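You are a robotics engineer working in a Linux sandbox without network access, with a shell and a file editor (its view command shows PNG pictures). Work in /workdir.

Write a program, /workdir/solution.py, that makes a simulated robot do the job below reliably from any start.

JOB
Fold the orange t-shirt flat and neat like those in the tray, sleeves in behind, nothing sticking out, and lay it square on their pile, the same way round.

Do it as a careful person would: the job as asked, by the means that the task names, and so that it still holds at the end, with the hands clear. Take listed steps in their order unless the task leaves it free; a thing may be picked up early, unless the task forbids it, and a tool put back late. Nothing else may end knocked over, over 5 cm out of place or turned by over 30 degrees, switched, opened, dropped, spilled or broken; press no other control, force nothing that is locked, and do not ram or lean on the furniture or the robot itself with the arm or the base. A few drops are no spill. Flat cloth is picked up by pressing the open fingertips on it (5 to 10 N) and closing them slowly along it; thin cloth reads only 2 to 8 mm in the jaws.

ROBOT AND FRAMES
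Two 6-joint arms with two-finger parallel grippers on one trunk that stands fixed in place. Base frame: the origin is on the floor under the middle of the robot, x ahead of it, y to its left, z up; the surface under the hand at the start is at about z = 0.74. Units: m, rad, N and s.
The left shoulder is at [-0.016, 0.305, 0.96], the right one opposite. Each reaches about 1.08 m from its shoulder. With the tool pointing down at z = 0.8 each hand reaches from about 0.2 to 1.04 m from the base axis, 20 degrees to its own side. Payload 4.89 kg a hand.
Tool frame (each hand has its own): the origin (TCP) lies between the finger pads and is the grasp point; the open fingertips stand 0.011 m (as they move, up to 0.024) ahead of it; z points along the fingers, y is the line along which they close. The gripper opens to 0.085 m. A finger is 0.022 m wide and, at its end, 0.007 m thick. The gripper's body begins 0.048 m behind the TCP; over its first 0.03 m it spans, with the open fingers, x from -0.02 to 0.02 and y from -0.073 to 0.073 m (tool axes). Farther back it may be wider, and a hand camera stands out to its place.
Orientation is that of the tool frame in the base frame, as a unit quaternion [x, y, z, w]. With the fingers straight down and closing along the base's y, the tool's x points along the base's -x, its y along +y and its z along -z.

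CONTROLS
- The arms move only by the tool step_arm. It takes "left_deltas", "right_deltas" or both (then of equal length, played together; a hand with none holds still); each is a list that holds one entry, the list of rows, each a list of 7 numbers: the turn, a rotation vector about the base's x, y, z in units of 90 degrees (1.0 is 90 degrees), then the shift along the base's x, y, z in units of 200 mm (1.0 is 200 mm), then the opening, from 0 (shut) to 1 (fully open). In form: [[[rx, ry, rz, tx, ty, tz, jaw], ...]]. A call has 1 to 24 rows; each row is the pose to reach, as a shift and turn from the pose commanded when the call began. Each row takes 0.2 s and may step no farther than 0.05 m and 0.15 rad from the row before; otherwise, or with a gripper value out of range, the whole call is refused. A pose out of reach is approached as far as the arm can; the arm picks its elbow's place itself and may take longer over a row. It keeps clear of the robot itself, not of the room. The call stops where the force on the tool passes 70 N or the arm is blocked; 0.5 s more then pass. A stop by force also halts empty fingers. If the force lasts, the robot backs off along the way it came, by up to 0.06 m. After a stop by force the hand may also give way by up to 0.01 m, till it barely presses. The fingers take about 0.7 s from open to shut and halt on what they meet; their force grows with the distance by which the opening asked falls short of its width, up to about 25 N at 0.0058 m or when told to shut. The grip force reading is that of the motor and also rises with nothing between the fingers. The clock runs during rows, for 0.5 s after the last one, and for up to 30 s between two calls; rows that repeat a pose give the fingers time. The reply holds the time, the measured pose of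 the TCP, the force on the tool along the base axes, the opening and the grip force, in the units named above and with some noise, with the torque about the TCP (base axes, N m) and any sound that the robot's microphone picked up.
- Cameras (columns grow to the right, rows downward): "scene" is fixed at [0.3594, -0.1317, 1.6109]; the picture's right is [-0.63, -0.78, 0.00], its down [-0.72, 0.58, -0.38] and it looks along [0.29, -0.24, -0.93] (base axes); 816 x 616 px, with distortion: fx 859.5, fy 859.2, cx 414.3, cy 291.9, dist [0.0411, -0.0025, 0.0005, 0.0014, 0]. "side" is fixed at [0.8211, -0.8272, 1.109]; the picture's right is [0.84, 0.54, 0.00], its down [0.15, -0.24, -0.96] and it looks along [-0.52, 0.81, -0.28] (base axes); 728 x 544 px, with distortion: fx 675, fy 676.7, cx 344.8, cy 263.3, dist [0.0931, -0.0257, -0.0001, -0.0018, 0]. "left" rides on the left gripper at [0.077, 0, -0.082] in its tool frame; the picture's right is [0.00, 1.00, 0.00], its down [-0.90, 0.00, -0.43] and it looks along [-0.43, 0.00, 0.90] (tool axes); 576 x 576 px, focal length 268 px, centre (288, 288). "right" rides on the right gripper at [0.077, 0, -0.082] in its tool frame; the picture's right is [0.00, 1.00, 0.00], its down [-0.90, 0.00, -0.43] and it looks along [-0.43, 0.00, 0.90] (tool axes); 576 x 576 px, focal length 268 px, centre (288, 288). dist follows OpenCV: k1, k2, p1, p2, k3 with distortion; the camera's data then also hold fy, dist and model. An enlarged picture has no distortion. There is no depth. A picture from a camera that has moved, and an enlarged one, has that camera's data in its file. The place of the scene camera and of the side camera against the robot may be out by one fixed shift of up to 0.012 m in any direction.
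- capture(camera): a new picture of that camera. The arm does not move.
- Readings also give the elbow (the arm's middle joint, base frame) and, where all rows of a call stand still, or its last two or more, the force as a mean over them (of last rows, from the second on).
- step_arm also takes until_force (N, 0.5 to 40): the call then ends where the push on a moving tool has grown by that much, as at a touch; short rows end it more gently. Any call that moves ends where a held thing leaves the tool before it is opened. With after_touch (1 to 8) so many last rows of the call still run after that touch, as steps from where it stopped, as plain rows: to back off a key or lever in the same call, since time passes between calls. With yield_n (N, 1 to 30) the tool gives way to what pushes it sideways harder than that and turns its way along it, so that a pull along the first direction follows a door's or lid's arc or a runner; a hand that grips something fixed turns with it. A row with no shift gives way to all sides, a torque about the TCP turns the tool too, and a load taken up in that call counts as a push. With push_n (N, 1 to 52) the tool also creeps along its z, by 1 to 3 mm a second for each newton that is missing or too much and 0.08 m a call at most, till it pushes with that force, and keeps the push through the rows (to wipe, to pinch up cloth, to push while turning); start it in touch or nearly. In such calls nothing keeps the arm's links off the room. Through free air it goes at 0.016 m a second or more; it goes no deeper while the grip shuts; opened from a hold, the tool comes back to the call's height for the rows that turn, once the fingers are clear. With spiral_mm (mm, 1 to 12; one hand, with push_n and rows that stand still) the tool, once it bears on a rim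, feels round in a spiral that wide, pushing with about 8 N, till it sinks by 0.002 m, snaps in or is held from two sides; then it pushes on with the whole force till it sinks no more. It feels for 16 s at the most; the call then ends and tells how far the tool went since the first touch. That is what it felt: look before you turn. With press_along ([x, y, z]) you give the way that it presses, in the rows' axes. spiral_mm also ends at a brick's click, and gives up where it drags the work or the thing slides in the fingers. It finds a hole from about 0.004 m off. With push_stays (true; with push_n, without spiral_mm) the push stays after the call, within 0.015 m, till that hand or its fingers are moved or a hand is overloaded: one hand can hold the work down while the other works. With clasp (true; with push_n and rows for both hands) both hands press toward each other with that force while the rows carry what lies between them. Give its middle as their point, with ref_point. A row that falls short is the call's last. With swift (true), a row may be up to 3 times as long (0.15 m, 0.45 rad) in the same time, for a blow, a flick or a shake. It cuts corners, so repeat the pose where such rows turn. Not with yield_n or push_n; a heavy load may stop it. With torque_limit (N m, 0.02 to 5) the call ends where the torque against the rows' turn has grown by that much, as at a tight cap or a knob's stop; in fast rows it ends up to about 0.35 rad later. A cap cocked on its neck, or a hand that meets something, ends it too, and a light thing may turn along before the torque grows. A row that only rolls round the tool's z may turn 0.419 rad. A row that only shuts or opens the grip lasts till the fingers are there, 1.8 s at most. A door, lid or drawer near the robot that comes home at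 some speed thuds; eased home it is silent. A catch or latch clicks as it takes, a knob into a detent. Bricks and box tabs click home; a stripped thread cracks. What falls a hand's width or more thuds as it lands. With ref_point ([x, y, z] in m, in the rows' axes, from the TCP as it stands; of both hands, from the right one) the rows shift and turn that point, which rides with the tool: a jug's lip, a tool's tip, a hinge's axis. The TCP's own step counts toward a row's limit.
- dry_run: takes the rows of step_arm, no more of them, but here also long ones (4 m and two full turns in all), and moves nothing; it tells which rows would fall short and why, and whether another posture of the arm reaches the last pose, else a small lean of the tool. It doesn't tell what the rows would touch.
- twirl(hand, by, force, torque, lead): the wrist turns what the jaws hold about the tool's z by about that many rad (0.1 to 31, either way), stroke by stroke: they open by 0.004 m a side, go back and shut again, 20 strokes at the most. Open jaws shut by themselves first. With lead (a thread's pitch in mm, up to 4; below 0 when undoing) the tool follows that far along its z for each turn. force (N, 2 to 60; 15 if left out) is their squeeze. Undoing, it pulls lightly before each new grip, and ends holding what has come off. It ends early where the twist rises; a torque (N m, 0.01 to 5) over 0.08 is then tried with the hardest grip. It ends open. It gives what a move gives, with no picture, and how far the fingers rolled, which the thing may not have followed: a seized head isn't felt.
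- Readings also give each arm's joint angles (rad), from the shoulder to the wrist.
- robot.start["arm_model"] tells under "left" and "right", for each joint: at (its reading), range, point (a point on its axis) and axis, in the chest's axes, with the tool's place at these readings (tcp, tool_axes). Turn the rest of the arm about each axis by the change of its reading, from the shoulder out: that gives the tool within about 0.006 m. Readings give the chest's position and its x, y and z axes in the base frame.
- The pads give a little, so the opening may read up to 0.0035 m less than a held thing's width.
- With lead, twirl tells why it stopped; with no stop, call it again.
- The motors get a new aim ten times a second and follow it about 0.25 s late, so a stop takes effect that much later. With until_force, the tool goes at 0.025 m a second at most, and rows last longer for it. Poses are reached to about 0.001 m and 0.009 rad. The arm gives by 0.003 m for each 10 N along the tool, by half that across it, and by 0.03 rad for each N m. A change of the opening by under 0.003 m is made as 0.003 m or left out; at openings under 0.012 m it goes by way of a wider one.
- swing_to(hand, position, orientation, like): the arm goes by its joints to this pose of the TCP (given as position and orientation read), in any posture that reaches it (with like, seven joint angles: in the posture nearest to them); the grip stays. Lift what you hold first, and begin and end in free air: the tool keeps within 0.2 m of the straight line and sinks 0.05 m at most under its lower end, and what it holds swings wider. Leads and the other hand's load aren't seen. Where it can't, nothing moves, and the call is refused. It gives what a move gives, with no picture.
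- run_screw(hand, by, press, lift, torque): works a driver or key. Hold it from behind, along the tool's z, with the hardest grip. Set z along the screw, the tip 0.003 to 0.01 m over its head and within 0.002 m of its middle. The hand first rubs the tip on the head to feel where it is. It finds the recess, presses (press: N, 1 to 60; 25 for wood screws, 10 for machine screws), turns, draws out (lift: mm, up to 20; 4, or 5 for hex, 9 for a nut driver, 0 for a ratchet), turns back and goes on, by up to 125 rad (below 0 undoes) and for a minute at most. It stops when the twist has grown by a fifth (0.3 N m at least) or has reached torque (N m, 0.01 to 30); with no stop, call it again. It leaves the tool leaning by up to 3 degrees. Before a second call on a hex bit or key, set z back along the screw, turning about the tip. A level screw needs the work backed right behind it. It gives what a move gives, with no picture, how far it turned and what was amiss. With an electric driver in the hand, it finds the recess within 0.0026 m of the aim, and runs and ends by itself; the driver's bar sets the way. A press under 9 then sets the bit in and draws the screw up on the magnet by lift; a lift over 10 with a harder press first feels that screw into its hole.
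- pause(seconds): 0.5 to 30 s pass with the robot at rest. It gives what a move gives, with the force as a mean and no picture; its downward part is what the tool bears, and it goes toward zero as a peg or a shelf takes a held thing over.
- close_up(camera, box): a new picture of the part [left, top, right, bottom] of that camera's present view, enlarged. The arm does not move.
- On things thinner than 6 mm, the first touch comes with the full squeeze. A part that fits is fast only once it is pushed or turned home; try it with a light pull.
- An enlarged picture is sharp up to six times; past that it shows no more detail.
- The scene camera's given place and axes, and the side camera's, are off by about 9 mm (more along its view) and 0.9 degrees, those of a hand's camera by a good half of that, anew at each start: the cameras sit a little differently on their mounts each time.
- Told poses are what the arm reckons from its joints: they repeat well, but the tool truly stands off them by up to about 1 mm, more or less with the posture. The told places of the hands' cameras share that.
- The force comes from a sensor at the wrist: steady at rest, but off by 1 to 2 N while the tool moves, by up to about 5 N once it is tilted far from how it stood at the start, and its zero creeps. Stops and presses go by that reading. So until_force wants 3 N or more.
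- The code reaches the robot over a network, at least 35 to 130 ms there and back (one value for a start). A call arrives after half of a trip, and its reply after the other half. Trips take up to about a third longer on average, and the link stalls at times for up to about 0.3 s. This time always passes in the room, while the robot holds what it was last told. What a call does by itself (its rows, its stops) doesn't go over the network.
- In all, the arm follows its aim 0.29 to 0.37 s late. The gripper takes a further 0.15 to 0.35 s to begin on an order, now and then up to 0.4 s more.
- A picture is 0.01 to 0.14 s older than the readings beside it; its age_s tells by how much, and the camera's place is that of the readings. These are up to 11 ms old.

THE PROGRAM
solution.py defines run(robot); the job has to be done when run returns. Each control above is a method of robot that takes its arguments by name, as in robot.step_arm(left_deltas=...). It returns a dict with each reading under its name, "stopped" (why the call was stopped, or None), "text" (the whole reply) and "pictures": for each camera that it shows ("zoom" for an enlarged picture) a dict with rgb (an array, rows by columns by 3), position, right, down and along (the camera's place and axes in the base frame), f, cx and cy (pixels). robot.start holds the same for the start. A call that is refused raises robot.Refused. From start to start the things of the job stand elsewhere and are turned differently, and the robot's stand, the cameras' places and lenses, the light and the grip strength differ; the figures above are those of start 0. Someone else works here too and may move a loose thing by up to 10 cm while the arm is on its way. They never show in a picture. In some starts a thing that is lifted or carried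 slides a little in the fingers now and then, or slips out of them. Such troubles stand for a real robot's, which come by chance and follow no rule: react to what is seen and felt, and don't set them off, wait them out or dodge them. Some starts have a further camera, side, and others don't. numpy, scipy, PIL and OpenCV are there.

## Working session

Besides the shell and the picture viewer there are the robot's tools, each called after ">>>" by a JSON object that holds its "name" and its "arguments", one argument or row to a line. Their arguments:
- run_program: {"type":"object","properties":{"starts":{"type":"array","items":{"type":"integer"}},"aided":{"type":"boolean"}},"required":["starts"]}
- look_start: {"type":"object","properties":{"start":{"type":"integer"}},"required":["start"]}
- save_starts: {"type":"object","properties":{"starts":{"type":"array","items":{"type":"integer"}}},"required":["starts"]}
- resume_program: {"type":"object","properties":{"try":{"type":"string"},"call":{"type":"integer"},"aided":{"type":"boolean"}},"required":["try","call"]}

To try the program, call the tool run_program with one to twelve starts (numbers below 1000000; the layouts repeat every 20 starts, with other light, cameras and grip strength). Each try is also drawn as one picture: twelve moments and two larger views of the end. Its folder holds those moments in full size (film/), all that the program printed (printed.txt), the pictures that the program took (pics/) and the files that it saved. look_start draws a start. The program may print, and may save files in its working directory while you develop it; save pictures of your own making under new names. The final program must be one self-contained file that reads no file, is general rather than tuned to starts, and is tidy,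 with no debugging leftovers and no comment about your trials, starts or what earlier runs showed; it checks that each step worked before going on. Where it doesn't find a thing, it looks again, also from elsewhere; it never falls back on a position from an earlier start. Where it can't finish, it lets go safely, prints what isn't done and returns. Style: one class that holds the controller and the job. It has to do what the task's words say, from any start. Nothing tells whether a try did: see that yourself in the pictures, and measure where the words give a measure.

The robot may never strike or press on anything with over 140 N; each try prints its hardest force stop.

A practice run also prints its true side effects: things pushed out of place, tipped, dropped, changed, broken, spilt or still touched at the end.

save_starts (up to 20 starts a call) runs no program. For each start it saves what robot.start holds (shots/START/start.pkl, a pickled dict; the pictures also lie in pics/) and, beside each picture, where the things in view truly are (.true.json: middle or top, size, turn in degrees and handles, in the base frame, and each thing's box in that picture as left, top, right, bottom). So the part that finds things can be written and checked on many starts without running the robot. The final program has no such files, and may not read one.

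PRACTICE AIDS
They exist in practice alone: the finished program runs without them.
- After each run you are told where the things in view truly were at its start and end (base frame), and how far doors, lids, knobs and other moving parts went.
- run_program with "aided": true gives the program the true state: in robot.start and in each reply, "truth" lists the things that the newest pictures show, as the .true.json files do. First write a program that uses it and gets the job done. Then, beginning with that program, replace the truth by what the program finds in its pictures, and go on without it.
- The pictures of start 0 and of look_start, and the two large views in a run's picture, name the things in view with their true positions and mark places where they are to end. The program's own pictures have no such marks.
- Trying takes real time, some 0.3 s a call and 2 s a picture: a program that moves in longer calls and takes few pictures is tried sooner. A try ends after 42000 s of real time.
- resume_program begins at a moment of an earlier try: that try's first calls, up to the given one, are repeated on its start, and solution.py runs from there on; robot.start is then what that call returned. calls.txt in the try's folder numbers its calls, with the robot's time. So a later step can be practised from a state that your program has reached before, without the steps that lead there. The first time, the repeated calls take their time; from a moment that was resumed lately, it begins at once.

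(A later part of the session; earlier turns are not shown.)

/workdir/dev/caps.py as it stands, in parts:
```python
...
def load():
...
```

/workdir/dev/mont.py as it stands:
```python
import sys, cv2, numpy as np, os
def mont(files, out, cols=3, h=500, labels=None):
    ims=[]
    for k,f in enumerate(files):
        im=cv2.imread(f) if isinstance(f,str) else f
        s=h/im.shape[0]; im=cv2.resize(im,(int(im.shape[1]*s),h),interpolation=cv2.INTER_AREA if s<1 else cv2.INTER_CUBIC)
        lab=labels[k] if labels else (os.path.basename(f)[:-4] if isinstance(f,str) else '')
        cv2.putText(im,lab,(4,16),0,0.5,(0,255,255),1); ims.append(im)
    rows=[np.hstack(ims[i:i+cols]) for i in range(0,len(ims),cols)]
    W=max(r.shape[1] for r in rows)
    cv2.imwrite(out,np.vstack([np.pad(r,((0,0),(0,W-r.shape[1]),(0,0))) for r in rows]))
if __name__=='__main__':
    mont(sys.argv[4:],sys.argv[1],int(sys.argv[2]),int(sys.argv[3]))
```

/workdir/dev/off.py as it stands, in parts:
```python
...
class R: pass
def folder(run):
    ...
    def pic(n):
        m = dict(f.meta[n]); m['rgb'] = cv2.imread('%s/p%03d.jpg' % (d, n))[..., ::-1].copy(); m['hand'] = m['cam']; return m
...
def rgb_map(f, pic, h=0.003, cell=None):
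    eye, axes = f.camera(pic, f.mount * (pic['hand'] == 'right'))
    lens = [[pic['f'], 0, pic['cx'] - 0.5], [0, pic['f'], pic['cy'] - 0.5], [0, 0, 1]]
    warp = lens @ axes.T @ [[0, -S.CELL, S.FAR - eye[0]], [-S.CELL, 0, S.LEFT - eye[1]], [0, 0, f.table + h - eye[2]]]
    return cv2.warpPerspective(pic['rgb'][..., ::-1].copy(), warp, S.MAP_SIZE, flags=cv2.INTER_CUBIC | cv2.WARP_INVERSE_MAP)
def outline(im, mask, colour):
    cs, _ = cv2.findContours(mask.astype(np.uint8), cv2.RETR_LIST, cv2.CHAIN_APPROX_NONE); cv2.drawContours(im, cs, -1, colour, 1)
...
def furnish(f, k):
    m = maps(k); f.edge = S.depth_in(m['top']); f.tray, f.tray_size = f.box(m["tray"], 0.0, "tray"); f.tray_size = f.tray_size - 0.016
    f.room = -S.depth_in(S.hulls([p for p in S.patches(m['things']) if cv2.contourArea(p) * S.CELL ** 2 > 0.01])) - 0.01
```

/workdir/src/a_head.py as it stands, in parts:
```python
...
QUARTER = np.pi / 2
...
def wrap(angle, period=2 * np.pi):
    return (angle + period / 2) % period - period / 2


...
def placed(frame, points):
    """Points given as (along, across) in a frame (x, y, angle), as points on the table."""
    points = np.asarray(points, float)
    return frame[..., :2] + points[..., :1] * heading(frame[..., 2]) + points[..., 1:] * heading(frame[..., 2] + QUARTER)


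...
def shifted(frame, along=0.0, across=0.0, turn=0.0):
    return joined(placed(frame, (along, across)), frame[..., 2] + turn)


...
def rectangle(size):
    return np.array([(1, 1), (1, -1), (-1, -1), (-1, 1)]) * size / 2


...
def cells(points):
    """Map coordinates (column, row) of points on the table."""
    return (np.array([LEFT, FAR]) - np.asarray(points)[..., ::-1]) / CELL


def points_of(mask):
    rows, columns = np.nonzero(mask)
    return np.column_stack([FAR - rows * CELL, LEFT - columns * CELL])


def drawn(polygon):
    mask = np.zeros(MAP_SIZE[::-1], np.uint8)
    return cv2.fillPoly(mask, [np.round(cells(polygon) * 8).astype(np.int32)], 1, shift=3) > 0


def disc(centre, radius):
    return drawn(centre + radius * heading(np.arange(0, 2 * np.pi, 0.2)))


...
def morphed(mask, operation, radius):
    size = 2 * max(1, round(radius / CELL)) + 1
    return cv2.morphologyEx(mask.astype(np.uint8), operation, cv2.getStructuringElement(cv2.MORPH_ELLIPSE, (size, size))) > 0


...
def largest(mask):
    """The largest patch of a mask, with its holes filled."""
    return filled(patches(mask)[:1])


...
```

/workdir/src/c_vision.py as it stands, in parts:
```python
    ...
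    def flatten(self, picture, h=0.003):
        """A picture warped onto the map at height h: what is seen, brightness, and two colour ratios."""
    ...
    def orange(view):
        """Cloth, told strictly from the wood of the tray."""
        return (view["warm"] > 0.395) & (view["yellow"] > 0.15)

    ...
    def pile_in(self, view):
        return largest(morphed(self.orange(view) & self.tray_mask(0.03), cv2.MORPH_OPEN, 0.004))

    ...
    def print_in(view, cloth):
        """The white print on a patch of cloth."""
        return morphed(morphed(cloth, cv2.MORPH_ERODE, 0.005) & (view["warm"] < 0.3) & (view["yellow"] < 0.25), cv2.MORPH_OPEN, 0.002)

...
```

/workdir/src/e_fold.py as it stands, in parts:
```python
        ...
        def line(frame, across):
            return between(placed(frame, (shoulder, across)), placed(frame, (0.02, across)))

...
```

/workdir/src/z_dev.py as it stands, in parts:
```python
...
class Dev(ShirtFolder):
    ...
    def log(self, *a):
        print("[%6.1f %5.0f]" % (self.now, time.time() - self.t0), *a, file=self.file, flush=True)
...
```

```bash
cd /workdir; for k in 340 322 318 334 356 314 301 307 304 310 305 313; do echo "== $k"; grep -hE "TUB|TROUBLE|BERTH|CAL|PILE|SHORT" runs/028_start$k/log.txt | sed 's/^\[[^]]*\] //' | awk '!s[substr($0,1,12)]++' | cut -c1-200; done; grep -A12 TUBGOAL runs/028_start301/log.txt | cut -c1-170 | head -32
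```

```text
== 340
CAL [-0.23 -0.19  0.5 ] [-3.5  8.6  1.8] table 0.7401 top 0.0505
PILE [ 0.519 -0.86 ] 11.2 [0.225 0.202] ([0.522, -0.856, 0.776], -77.0) tray [ 0.522 -0.865  0.208] [0.326 0.275] ([0.522, -0.863, 0.747], -78.0)
TUB [ 0.871 -0.115] -0.2 [0.307 0.235] ([0.868, -0.115, 0.782], 0.0)
TUBGOAL [ 0.961 -0.865  0.   ]
TUB [ 0.964 -0.863] 0.5 [0.304 0.237] ([0.957, -0.862, 0.782], 0.0)
PILE [ 0.52 -0.86] 11.1 [0.225 0.202] ([0.522, -0.856, 0.776], -77.0) tray [ 0.523 -0.865  0.207] [0.326 0.275] ([0.522, -0.863, 0.747], -78.0)
BERTH [ 0.519 -0.385 -0.033] room 0.020
TUB [ 0.963 -0.863] 0.5 [0.304 0.237] ([0.957, -0.862, 0.782], 0.0)
TUB [ 0.872 -0.118] -0.3 [0.306 0.237] ([0.869, -0.117, 0.782], 0.0)
== 322
CAL [-0.04  0.17 -0.63] [0.9 1.1 0.9] table 0.7399 top 0.0442
PILE [ 0.479 -0.766] 12.8 [0.225 0.201] ([0.481, -0.764, 0.776], -75.0) tray [ 0.482 -0.771  0.238] [0.32 0.27] ([0.482, -0.771, 0.747], -77.0)
TUB [ 0.869 -0.037] 8.2 [0.302 0.233] ([0.865, -0.038, 0.782], 8.0)
TUBGOAL [ 0.929 -0.907  0.   ]
TUB [ 0.868 -0.037] 8.2 [0.302 0.233] ([0.865, -0.038, 0.782], 8.0)
TUB [ 0.932 -0.905] 0.1 [0.297 0.232] ([0.928, -0.906, 0.782], 0.0)
BERTH [ 0.491 -0.366 -0.12 ] room 0.013
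TUB [ 0.873 -0.039] 8.1 [0.301 0.233] ([0.871, -0.04, 0.782], 8.0)
== 318
TROUBLE the pile was not seen well enough
== 334
CAL [0.64 0.11 0.15] [10.1  0.8  0. ] table 0.7400 top 0.0443
PILE [ 0.52  -0.678] 5.9 [0.224 0.202] ([0.521, -0.673, 0.776], -82.0) tray [ 0.523 -0.682  0.117] [0.322 0.273] ([0.521, -0.68, 0.747], -84.0)
TUB [0.868 0.049] 7.5 [0.302 0.235] ([0.864, 0.048, 0.782], 8.0)
TUBGOAL [ 0.948 -0.821  0.   ]
TUB [ 0.952 -0.822] -0.0 [0.301 0.233] ([0.947, -0.82, 0.782], 0.0)
BERTH [ 0.53  -0.398 -0.004] room 0.017
TUBGOAL [0.868 0.049 0.131]
TUB [0.872 0.049] 7.3 [0.302 0.235] ([0.868, 0.047, 0.782], 7.0)
== 356
CAL [ 0.34  0.2  -0.43] [-0.7 -4.3 -3. ] table 0.7399 top 0.0419
PILE [ 0.574 -0.862] 2.7 [0.223 0.2  ] ([0.576, -0.857, 0.776], -86.0) tray [ 0.576 -0.866  0.057] [0.319 0.27 ] ([0.576, -0.864, 0.747], -87.0)
TUB [ 0.953 -0.09 ] -7.9 [0.296 0.23 ] ([0.951, -0.09, 0.782], -8.0)
TUBGOAL [ 0.983 -0.81   0.   ]
TUB [ 0.952 -0.09 ] -8.0 [0.295 0.23 ] ([0.951, -0.09, 0.782], -8.0)
TUB [ 0.987 -0.807] 0.8 [0.294 0.23 ] ([0.984, -0.807, 0.782], 0.0)
PILE [ 0.573 -0.861] 3.0 [0.223 0.2  ] ([0.576, -0.857, 0.776], -86.0) tray [ 0.576 -0.866  0.057] [0.318 0.269] ([0.576, -0.864, 0.747], -87.0)
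BERTH [ 0.626 -0.464 -0.303] room 0.021
TUB [ 0.986 -0.807] 0.9 [0.293 0.23 ] ([0.984, -0.807, 0.782], 0.0)
TUB [ 0.957 -0.091] -7.2 [0.296 0.231] ([0.956, -0.091, 0.782], -8.0)
== 314
TROUBLE the pile moved while it was sighted
== 301
CAL [-0.19  0.12 -0.3 ] [-0.4  3.3  1.2] table 0.7405 top 0.0486
PILE [ 0.431 -0.687] 13.4 [0.225 0.202] ([0.432, -0.684, 0.776], -75.0) tray [ 0.433 -0.691  0.247] [0.325 0.275] ([0.432, -0.691, 0.747], -76.0)
TUB [ 0.743 -0.009] -16.0 [0.306 0.236] ([0.741, -0.009, 0.782], -16.0)
TUBGOAL [ 0.883 -0.879  0.   ]
TUB [ 0.883 -0.876] 0.5 [0.303 0.236] ([0.879, -0.877, 0.782], 0.0)
PILE [ 0.43  -0.687] 13.4 [0.225 0.202] ([0.432, -0.684, 0.776], -75.0) tray [ 0.433 -0.691  0.246] [0.325 0.275] ([0.432, -0.691, 0.747], -76.0)
BERTH [ 0.439 -0.256 -0.114] room 0.020
TUB [ 0.742 -0.012] -16.1 [0.307 0.236] ([0.74, -0.012, 0.782], -16.0)
== 307
CAL [ 0.03  0.37 -0.26] [0.7 3.  0. ] table 0.7400 top 0.0436
PILE [ 0.651 -0.758] -12.7 [0.225 0.203] ([0.654, -0.756, 0.776], -101.0) tray [ 0.653 -0.763 -0.216] [0.323 0.273] ([0.651, -0.763, 0.747], -102.0)
TUB [0.993 0.004] -4.3 [0.299 0.233] ([0.988, 0.003, 0.782], -4.0)
TUBGOAL [ 0.993 -0.446  0.   ]
TUB [ 0.998 -0.444] 0.5 [0.3   0.233] ([0.994, -0.445, 0.782], 0.0)
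PILE [ 0.652 -0.758] -12.6 [0.225 0.202] ([0.654, -0.756, 0.776], -101.0) tray [ 0.653 -0.763 -0.215] [0.323 0.273] ([0.651, -0.763, 0.747], -102.0)
BERTH [ 0.673 -0.66  -0.335] room -0.168
TUB [0.998 0.003] -3.7 [0.299 0.233] ([0.993, 0.002, 0.782], -4.0)
== 304
CAL [-0.38 -0.05 -0.34] [-6.1 -7.2 -2.5] table 0.7404 top 0.0377
PILE [ 0.566 -0.699] 4.2 [0.225 0.202] ([0.568, -0.695, 0.776], -84.0) tray [ 0.568 -0.703  0.086] [0.32  0.271] ([0.568, -0.702, 0.747], -85.0)
TUB [0.941 0.049] -9.0 [0.297 0.231] ([0.939, 0.05, 0.782], -9.0)
TUBGOAL [ 0.981 -0.821  0.   ]
TUB [ 0.987 -0.818] 0.1 [0.295 0.23 ] ([0.983, -0.818, 0.782], 0.0)
BERTH [ 0.583 -0.433 -0.034] room 0.019
TUB [0.946 0.046] -8.7 [0.297 0.231] ([0.943, 0.046, 0.782], -9.0)
== 310
CAL [-0.35  0.17 -0.18] [ 0.   7.5 -0.4] table 0.7397 top 0.0492
PILE [ 0.657 -0.802] 3.8 [0.224 0.202] ([0.66, -0.798, 0.776], -85.0) tray [ 0.66  -0.806  0.075] [0.325 0.275] ([0.659, -0.805, 0.747], -86.0)
TUB [ 0.945 -0.078] -4.2 [0.303 0.235] ([0.941, -0.076, 0.782], -4.0)
TUBGOAL [ 1.055 -0.678  0.   ]
TUB [ 0.944 -0.077] -4.3 [0.303 0.235] ([0.941, -0.076, 0.782], -4.0)
TUB [ 1.058 -0.676] 0.2 [0.301 0.234] ([1.053, -0.675, 0.782], 0.0)
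PILE [ 0.658 -0.803] 3.8 [0.224 0.202] ([0.66, -0.798, 0.776], -85.0) tray [ 0.66  -0.807  0.075] [0.325 0.275] ([0.659, -0.805, 0.747], -86.0)
BERTH [ 0.623 -0.418 -0.045] room 0.021
TUBGOAL [ 0.945 -0.078 -0.074]
TUB [ 0.949 -0.08 ] -3.9 [0.303 0.235] ([0.945, -0.078, 0.782], -4.0)
== 305
CAL [ 0.71  0.28 -0.25] [2.7 2.9 1.1] table 0.7404 top 0.0421
PILE [ 0.452 -0.859] 2.7 [0.224 0.201] ([0.455, -0.855, 0.776], -86.0) tray [ 0.454 -0.864  0.054] [0.319 0.27 ] ([0.454, -0.862, 0.747], -87.0)
TUB [ 0.766 -0.115] -19.6 [0.3   0.231] ([0.767, -0.114, 0.782], -20.0)
TUBGOAL [ 0.876 -0.955  0.   ]
TUB [ 0.877 -0.952] 0.2 [0.297 0.23 ] ([0.876, -0.951, 0.782], 0.0)
BERTH [ 0.549 -0.409 -0.305] room 0.020
TUB [ 0.878 -0.953] 0.2 [0.297 0.231] ([0.876, -0.951, 0.782], 0.0)
TUB [ 0.767 -0.118] -19.3 [0.3   0.232] ([0.768, -0.116, 0.782], -19.0)
== 313
CAL [ 0.01  0.08 -0.13] [ 2.5 -3.5 -1.7] table 0.7398 top 0.0403
PILE [ 0.557 -0.826] -16.7 [0.223 0.201] ([0.561, -0.823, 0.776], -106.0) tray [ 0.558 -0.831 -0.288] [0.318 0.27 ] ([0.558, -0.83, 0.747], -107.0)
TUB [ 0.851 -0.02 ] -1.4 [0.297 0.23 ] ([0.852, -0.021, 0.782], -2.0)
TUBGOAL [ 0.981 -0.8    0.   ]
TUB [ 0.984 -0.797] 0.8 [0.295 0.23 ] ([0.983, -0.798, 0.782], 0.0)
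BERTH [ 0.615 -0.445 -0.167] room 0.019
TUB [ 0.854 -0.022] -0.5 [0.297 0.229] ([0.854, -0.022, 0.782], -1.0)
[  47.1    58] TUBGOAL [ 0.883 -0.879  0.   ]
[  48.6    59]   #43 right_d,swift rows 2 dt 1.5  | r [0.659, -0.008, 1.164] w0.0853 F[-0.3, 0.4, -0.4]
[  48.6    59] PIC 20 tub corners [[0.542, -0.335, 0.742], [0.466, -0.353, 0.741], [0.444, -0.232, 0.741], [0.522, -0.403, 0.743]] neck [0.37, -0.277, 0.741] open 0.17 to
[  48.6    59] TUB [ 0.743 -0.008] -16.0 [0.306 0.236] ([0.741, -0.009, 0.782], -16.0)
[  50.3    61]   #45 right_d,swift rows 4 dt 1.7  | r [0.583, -0.014, 0.925] w0.0680 F[-0.3, 0.4, 0.4]
[  55.4    64]   #46 right_d,until_f rows 6 dt 5.1  | r [0.584, -0.014, 0.815] w0.0680 F[-0.3, 0.2, 0.3]
[  57.3    67]   #47 right_d,swift rows 1 dt 1.9  | r [0.584, -0.014, 0.815] w0.0027 F[-0.2, 0.4, 0.4]
[  62.9    74]   #48 right_d rows 24 dt 5.6  | r [0.731, -0.58, 0.814] w0.0032 F[-1.0, 1.4, 0.6]
[  66.0    79]   #49 right_d rows 12 dt 3.1  | r [0.732, -0.928, 0.814] w0.0032 F[-0.4, 1.1, 0.1]
[  68.3    82]   #50 right_d rows 8 dt 2.3  | r [0.731, -0.928, 0.924] w0.0389 F[-0.4, 0.3, -0.5]
[  70.3    84]   #51 right_d,swift rows 5 dt 2.0  | r [0.757, -0.842, 1.164] w0.0853 F[-0.1, 0.1, 0.0]
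[  70.3    85] PIC 21 tub corners [[0.542, -0.335, 0.742], [0.466, -0.353, 0.741], [0.444, -0.232, 0.741], [0.522, -0.403, 0.743]] neck [0.37, -0.277, 0.741] open 0.17 to
[  70.3    85] TUB [ 0.883 -0.876] 0.5 [0.303 0.236] ([0.879, -0.877, 0.782], 0.0)
--
[  87.3   106] TUBGOAL [ 0.743 -0.009 -0.28 ]
[  90.9   108]   #71 right_d,swift rows 8 dt 3.6  | r [0.76, -0.84, 1.164] w0.0853 F[-0.3, -0.1, -0.1]
[  90.9   109] PIC 31 tub corners [[0.542, -0.335, 0.742], [0.466, -0.353, 0.741], [0.444, -0.232, 0.741], [0.522, -0.403, 0.743]] neck [0.37, -0.277, 0.741] open 0.17 to
[  90.9   109] TUB [ 0.883 -0.877] 0.3 [0.303 0.235] ([0.879, -0.877, 0.782], 0.0)
[  92.9   110]   #73 right_d,swift rows 5 dt 2.0  | r [0.734, -0.926, 0.925] w0.0683 F[0.0, 0.2, 0.0]
[  98.0   114]   #74 right_d,until_f rows 6 dt 5.1  | r [0.735, -0.927, 0.814] w0.0683 F[0.1, 0.1, 0.1]
[ 100.0   116]   #75 right_d,swift rows 1 dt 2.0  | r [0.735, -0.927, 0.814] w0.0032 F[-0.3, 0.2, 0.4]
[ 106.5   124]   #76 right_d rows 24 dt 6.5  | r [0.734, -0.209, 0.814] w0.0027 F[-0.4, 0.2, 0.0]
[ 109.5   127]   #77 right_d rows 11 dt 3.0  | r [0.585, -0.016, 0.814] w0.0027 F[-0.5, -0.1, -0.4]
[ 111.9   129]   #78 right_d rows 8 dt 2.4  | r [0.585, -0.016, 0.925] w0.0381 F[-0.5, 0.4, -0.4]
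[ 113.8   131]   #79 right_d,swift rows 5 dt 1.9  | r [0.659, -0.009, 1.165] w0.0853 F[-0.4, 0.2, -0.4]
[ 113.8   132] PIC 32 tub corners [[0.542, -0.335, 0.742], [0.466, -0.353, 0.741], [0.444, -0.232, 0.741], [0.522, -0.403, 0.743]] neck [0.37, -0.277, 0.741] open 0.17 to
[ 113.8   132] TUB [ 0.742 -0.012] -16.1 [0.307 0.236] ([0.74, -0.012, 0.782], -16.0)
```

```bash
cd /workdir/dev && cat > calview.py <<'EOF'
from off import *
globals().update({k: v for k, v in vars(S).items() if not k.startswith('__')})
rows=[]
for run in sys.argv[1:]:
    f=folder(run); furnish(f,int(run.split('start')[1])%20); f.tray=f.meta[6]['tray']; f.tray_size=np.array([.32,.27]); f.mount=np.zeros(6); ims=[]; ms=[]
    for n in range(5,14):
        p=f.pic(n); v=f.flatten(p,.04); rgb=rgb_map(f,p,.04); pile=f.pile_in(v); cl=morphed(pile,cv2.MORPH_CLOSE,.02); em=largest(f.print_in(v,cl))
        m=np.dstack([np.clip(v['yellow']*400,0,255),np.clip(v['warm']*400,0,255),f.orange(v)*255]).astype(np.uint8)
        outline(rgb,pile,(0,255,0)); outline(rgb,em,(255,0,0)); c=cells(f.tray[:2]).astype(int); crop=lambda a: a[c[1]-100:c[1]+100,c[0]-100:c[0]+100]
        ims.append(crop(rgb)); ms.append(crop(m))
        if n in (5,8):
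            k=disc(f.tray[:2]+(.05,.05),.015); print(run,n,'cloth rgb',np.median(rgb[k],0)[::-1],'warm %.2f yellow %.2f'%(np.median(v['warm'][k]),np.median(v['yellow'][k])),'tint',np.round(f.tint,2))
    rows+= [np.hstack(ims),np.hstack(ms)]
cv2.imwrite('/workdir/view/a.png',np.vstack(rows))
EOF
python3 calview.py 028_start318 028_start314 028_start340
```

```text
028_start318 5 cloth rgb [254. 168.  90.] warm 0.50 yellow 0.45 tint [0.03 0.15]
028_start318 8 cloth rgb [254.  173.   93.5] warm 0.50 yellow 0.45 tint [0.03 0.15]
028_start314 5 cloth rgb [253. 170.  86.] warm 0.58 yellow 0.54 tint [-0.06  0.12]
028_start314 8 cloth rgb [254. 169.  86.] warm 0.58 yellow 0.53 tint [-0.06  0.12]
028_start340 5 cloth rgb [224. 116.  47.] warm 0.54 yellow 0.63 tint [0.1  0.24]
028_start340 8 cloth rgb [234. 121.  51.] warm 0.54 yellow 0.60 tint [0.1  0.24]
```

View /workdir/view/a.png

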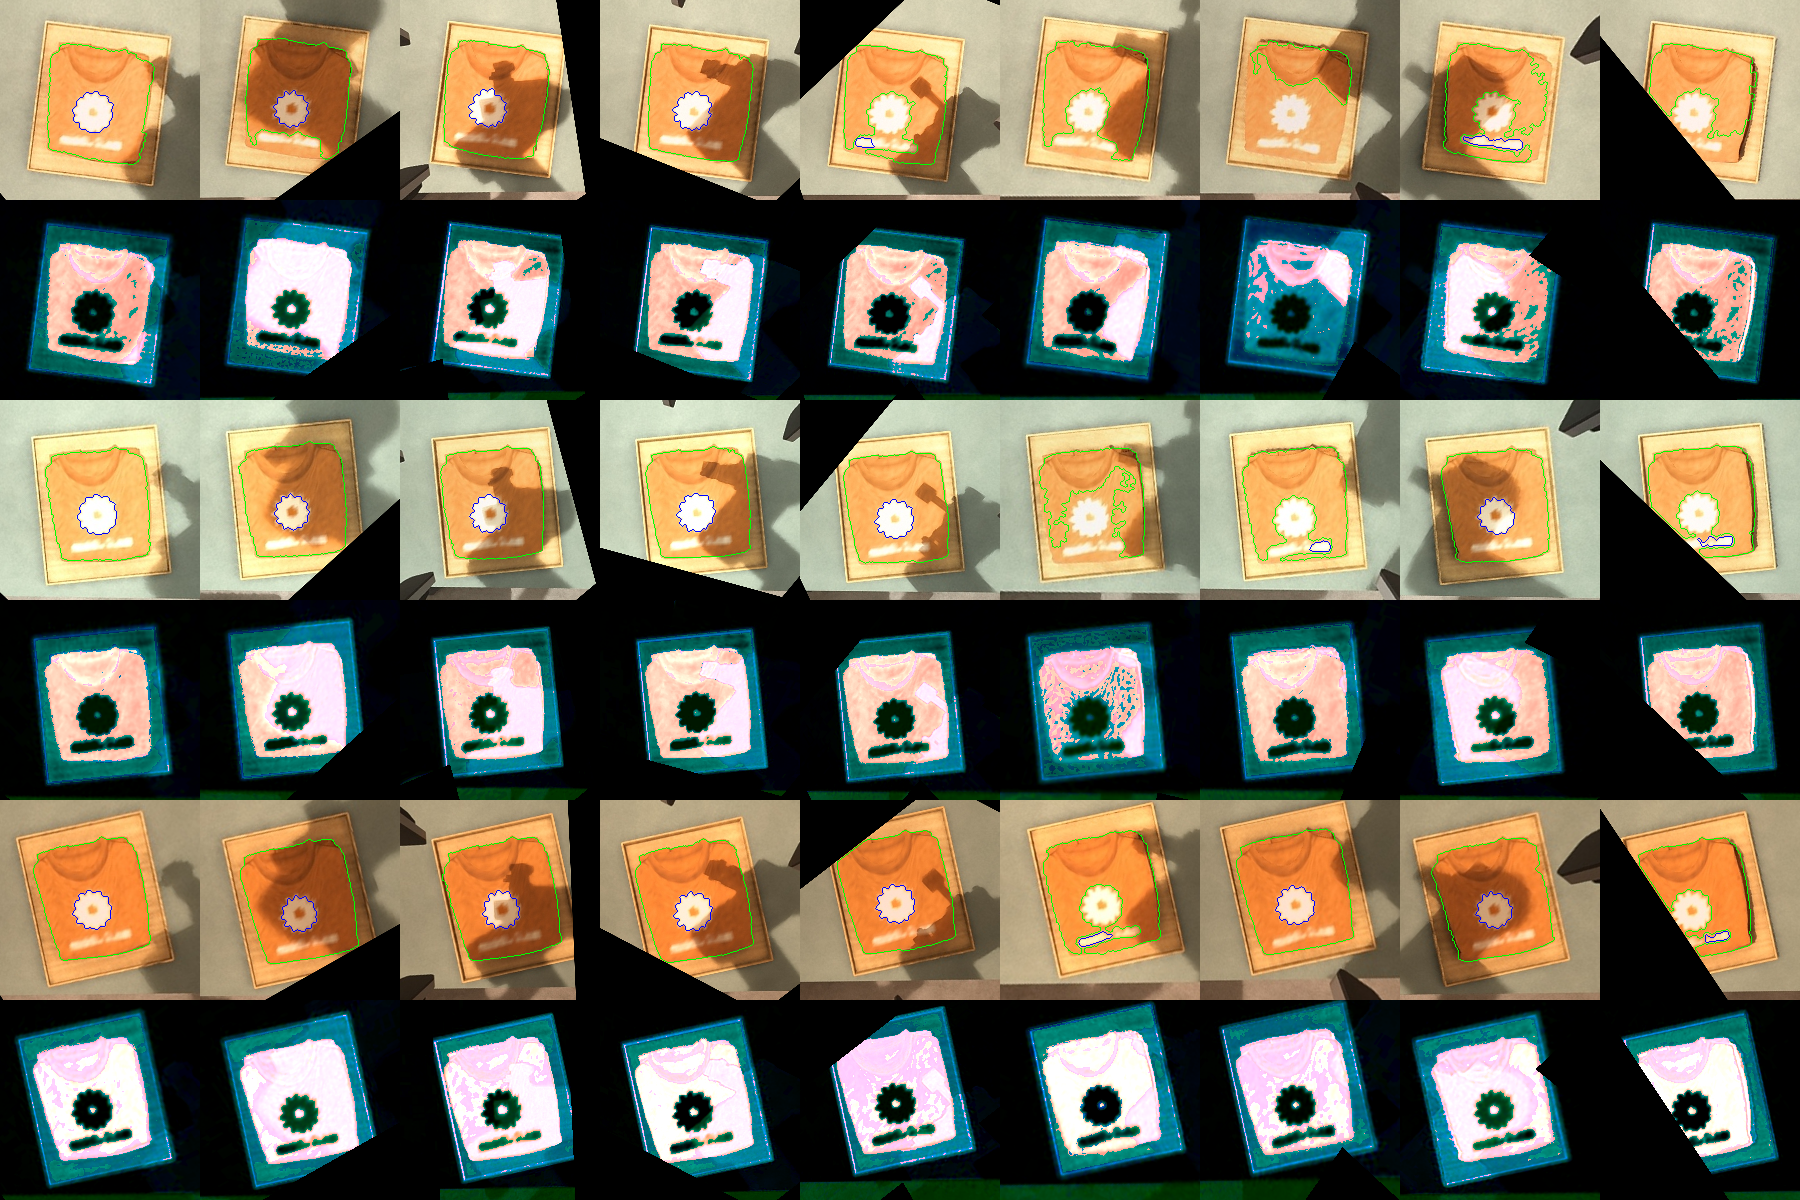

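```bash
cd /workdir/dev && cat > pixels.py <<'EOF'
from off import *
import glob
globals().update({k: v for k, v in vars(S).items() if not k.startswith('__')})
out=[]
for d in sorted(glob.glob('/workdir/runs/028_start*')+glob.glob('/workdir/runs/022_start*')):
    run=d.split('/')[-1]; f=folder(run)
    if f.tint is None: continue
    T={}
    for n in range(1,14): T.update(f.meta[n]['truth'])
    t=T['shirt tray']; fr=np.array([*t['centre'][:2],wrap(np.radians(t['yaw'])+QUARTER,np.pi)])
    box=lambda a,b,u=0: drawn(placed(shifted(fr,u),rectangle(np.array([a,b]))))
    for n in range(5,14):
        p=f.pic(n); eye=p['position']
        if f.mount.any()==False: f.mount=np.zeros(6)
        vp,vw=f.flatten(p,.046),f.flatten(p,.006); rp,rw=rgb_map(f,p,.046),rgb_map(f,p,.006)
        shade=lambda k: drawn(eye[:2]+(placed(fr,rectangle(np.array([.255,.235])))-eye[:2])*k)
        pile=box(.18,.16,-.005)&vp['seen']&~disc(placed(fr,(-.01,.005)),.06)&~box(.045,.2,-.07)
        wood=box(.30,.25)&~shade(1)&~shade((eye[2]-.746)/(eye[2]-.79))&vw['seen']
        table=box(.42,.37)&~box(.36,.31)&vw['seen']&drawn(np.array([[.46,0],[1,0],[1,-.95],[.46,-.95]]))&~disc(np.array(T['orange t-shirt']['centre'][:2]),.2)
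        c=points_of(largest(box(.12,.12)&(vp['warm']<.2)&vp['seen']))
        gear=disc(c.mean(0),.03)&~disc(c.mean(0),.02)&vp['seen'] if len(c) else pile&False
        for name,m,rgb in ((0,pile,rp),(1,wood,rw),(2,table,rw),(3,gear,rp)):
            if m.sum()>50:
                i=np.random.choice(m.sum(),min(m.sum(),150),replace=False); px=cv2.GaussianBlur(rgb,(0,0),.7)[m][i][:,::-1]
                out.append(np.column_stack([np.full(len(i),name),np.full(len(i),int(run[-3:])),np.full(len(i),n),px,np.tile(f.tint,(len(i),1))]))
np.save('pixels.npy',np.vstack(out))
EOF
python3 pixels.py; cat > pixplot.py <<'EOF'
import numpy as np, cv2
D=np.load('/workdir/dev/pixels.npy'); c=D[:,0]; L=np.log(D[:,3:6]+4); w=L[:,0]-L[:,1]-D[:,6]; y=L[:,1]-L[:,2]-D[:,7]; clip=D[:,3]>247
im=np.full((1400,1600,3),255,np.uint8); col={0:(0,0,255),1:(255,0,0),2:(0,160,0),3:(0,0,0)}
for i in np.random.permutation(len(D)):
    cv2.circle(im,(int(w[i]*900)+130+800*int(clip[i]),600-int(y[i]*800)),0,col[int(c[i])],-1)
    cv2.circle(im,(int(w[i]*900)+130,1400-int((D[i,4])*2.6)),0,col[int(c[i])],-1)
    cv2.circle(im,(int(y[i]*900)+930,1400-int((D[i,4])*2.6)),0,col[int(c[i])],-1)
for o in (0,800):
    for x in np.arange(0,.71,.1):
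        cv2.line(im,(o+130+int(x*900),0),(o+130+int(x*900),1400),(200,200,200)); cv2.line(im,(o,600-int(x*800)),(o+800,600-int(x*800)),(200,200,200)); cv2.putText(im,'%.1f'%x,(o+130+int(x*900),695),0,.5,(0,0,0)); cv2.putText(im,'%.1f'%x,(o+10,600-int(x*800)),0,.5,(0,0,0))
for g in range(50,256,50): cv2.putText(im,str(g),(5,1400-int(g*2.6)),0,.5,(0,0,0))
cv2.imwrite('/workdir/view/a.png',im)
EOF
python3 pixplot.py
```

```text
(no output)
```

View /workdir/view/a.png

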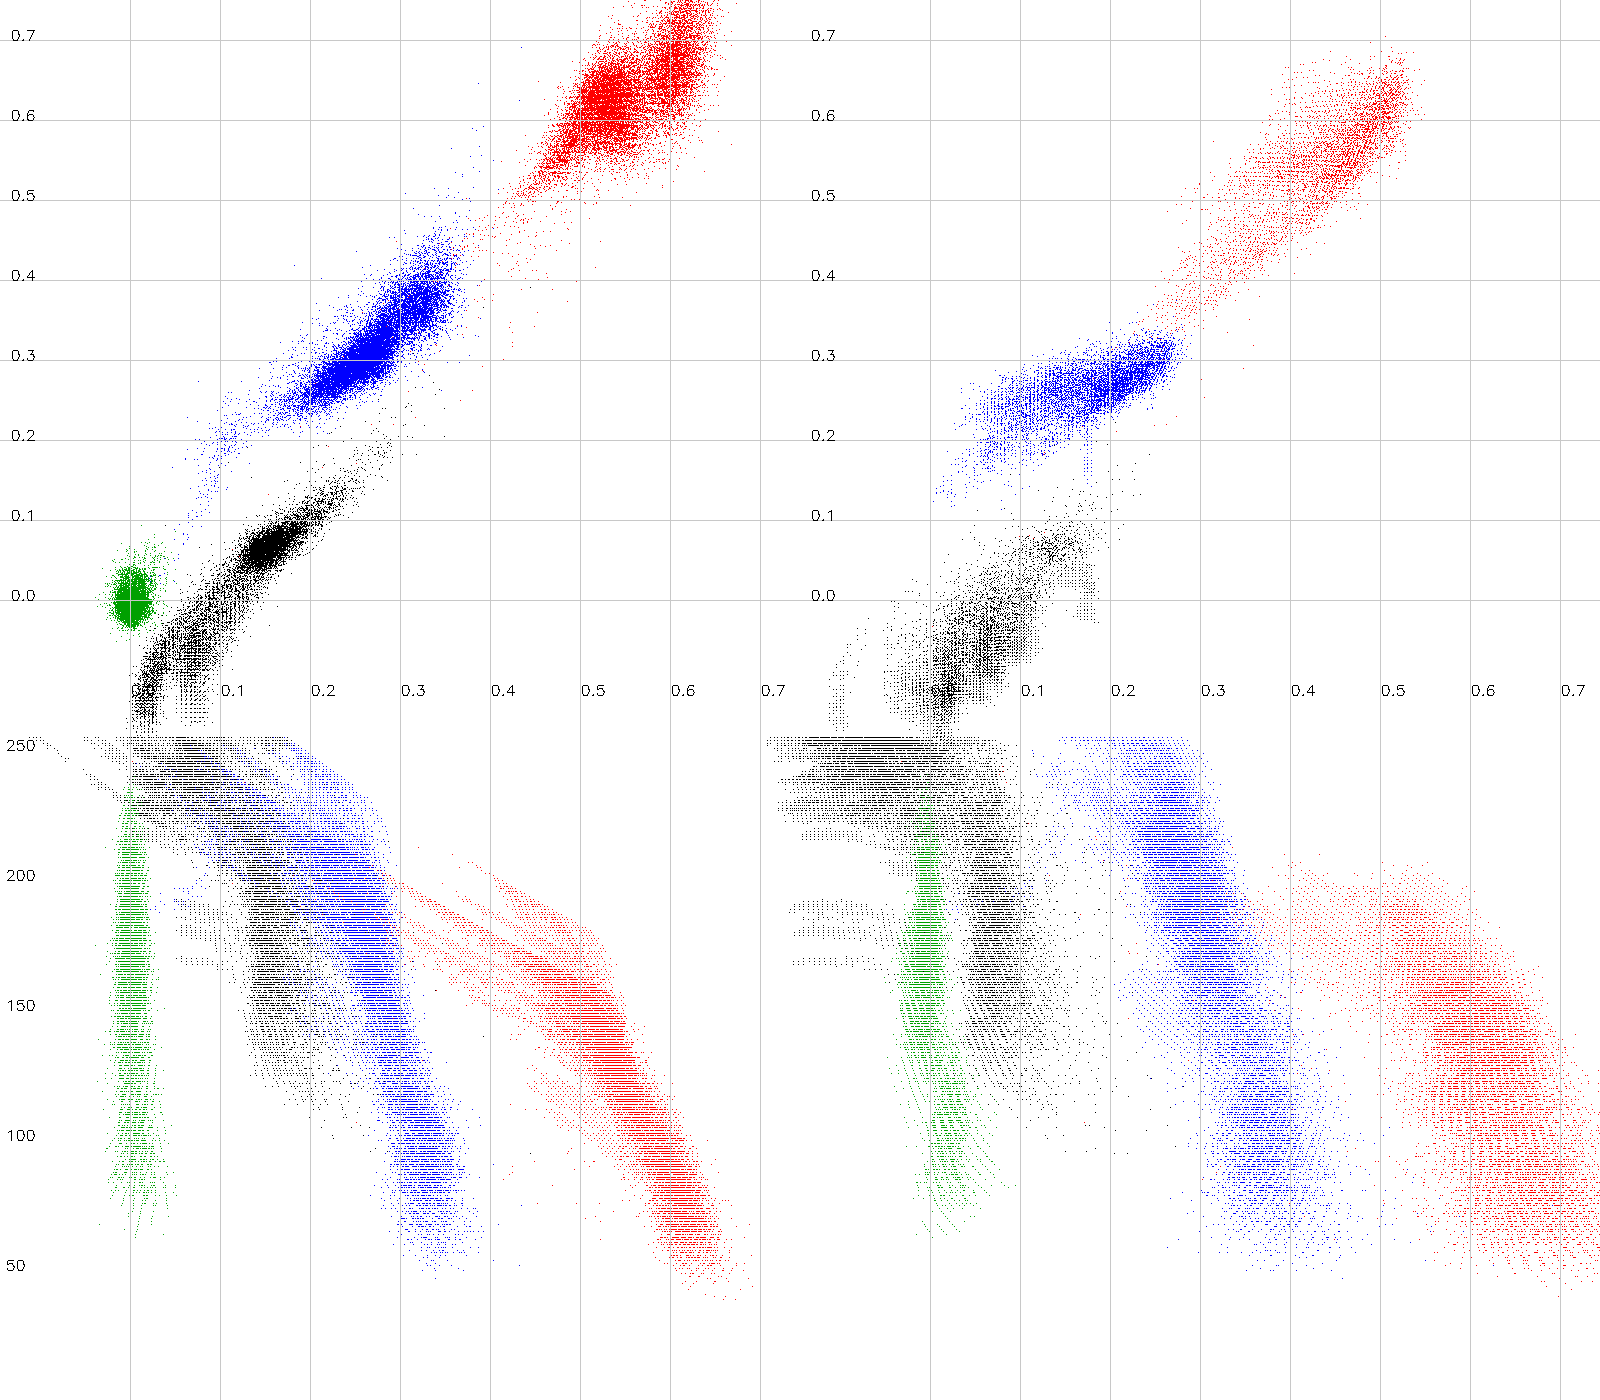

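```bash
cd /workdir/dev && cat > pixfit.py <<'EOF'
import numpy as np
from scipy.optimize import minimize
D=np.load('/workdir/dev/pixels.npy'); c=D[:,0]; L=np.log(D[:,3:6]+4); w=L[:,0]-L[:,1]-D[:,6]; y=L[:,1]-L[:,2]-D[:,7]; g=D[:,4]/255; r=D[:,3]/255
tab={k:np.median(D[(D[:,1]==k)&(c==2),4])/255 for k in np.unique(D[:,1])}; t=np.array([tab[k] for k in D[:,1]])
m=(c<2)&((c==1)|(y>.28)); s=np.where(c[m]==0,1,-1)
def worst(err):
    key=D[m,1]*100+D[m,2]+c[m]/10; o=sorted([(err[key==k].mean(),k) for k in np.unique(key)])[::-1][:4]; return [(round(a,2),round(k,1)) for a,k in o]
for name,F in (('w y',[w,y]),('w y g',[w,y,g]),('w y r',[w,y,r]),('w y g/t',[w,y,g/t]),('w y r/t',[w,y,r/t]),('w y r g',[w,y,r,g]),('w y r3',[w,y,r**3])):
    X=np.column_stack(F+[np.ones(len(w))])[m]
    f=minimize(lambda p: np.logaddexp(0,-s*(X@p)).mean()+1e-6*(p@p),np.zeros(X.shape[1]),method='BFGS'); e=s*(X@f.x)<0
    print(name,np.round(f.x/(f.x[0]+f.x[1]),3),'err %.4f'%e.mean(),[(float(a),float(b)) for a,b in worst(e)])
EOF
python3 pixfit.py
```

```text
w y [ 0.219  0.781 -0.413] err 0.0142 [(0.53, 31813.0), (0.48, 31812.0), (0.48, 31805.0), (0.4, 31809.0)]
w y g [ 0.475  0.525  0.243 -0.522] err 0.0050 [(0.4, 31812.0), (0.32, 31805.0), (0.32, 31813.0), (0.27, 31809.0)]
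w y r [ 0.501  0.499  0.314 -0.637] err 0.0025 [(0.17, 31812.0), (0.16, 31813.0), (0.15, 31809.0), (0.12, 31807.0)]
w y g/t [ 0.359  0.641  0.139 -0.502] err 0.0070 [(0.46, 31812.0), (0.44, 31813.0), (0.41, 31805.0), (0.31, 31809.0)]
w y r/t [ 0.352  0.648  0.138 -0.543] err 0.0062 [(0.43, 31812.0), (0.35, 31805.0), (0.34, 31813.0), (0.28, 31809.0)]
w y r g [ 0.483  0.517  0.475 -0.187 -0.658] err 0.0022 [(0.13, 31813.0), (0.13, 31809.0), (0.12, 31812.0), (0.11, 31807.0)]
w y r3 [ 0.54   0.46   0.185 -0.496] err 0.0021 [(0.12, 31809.0), (0.12, 31813.0), (0.11, 31807.0), (0.11, 31812.0)]
```

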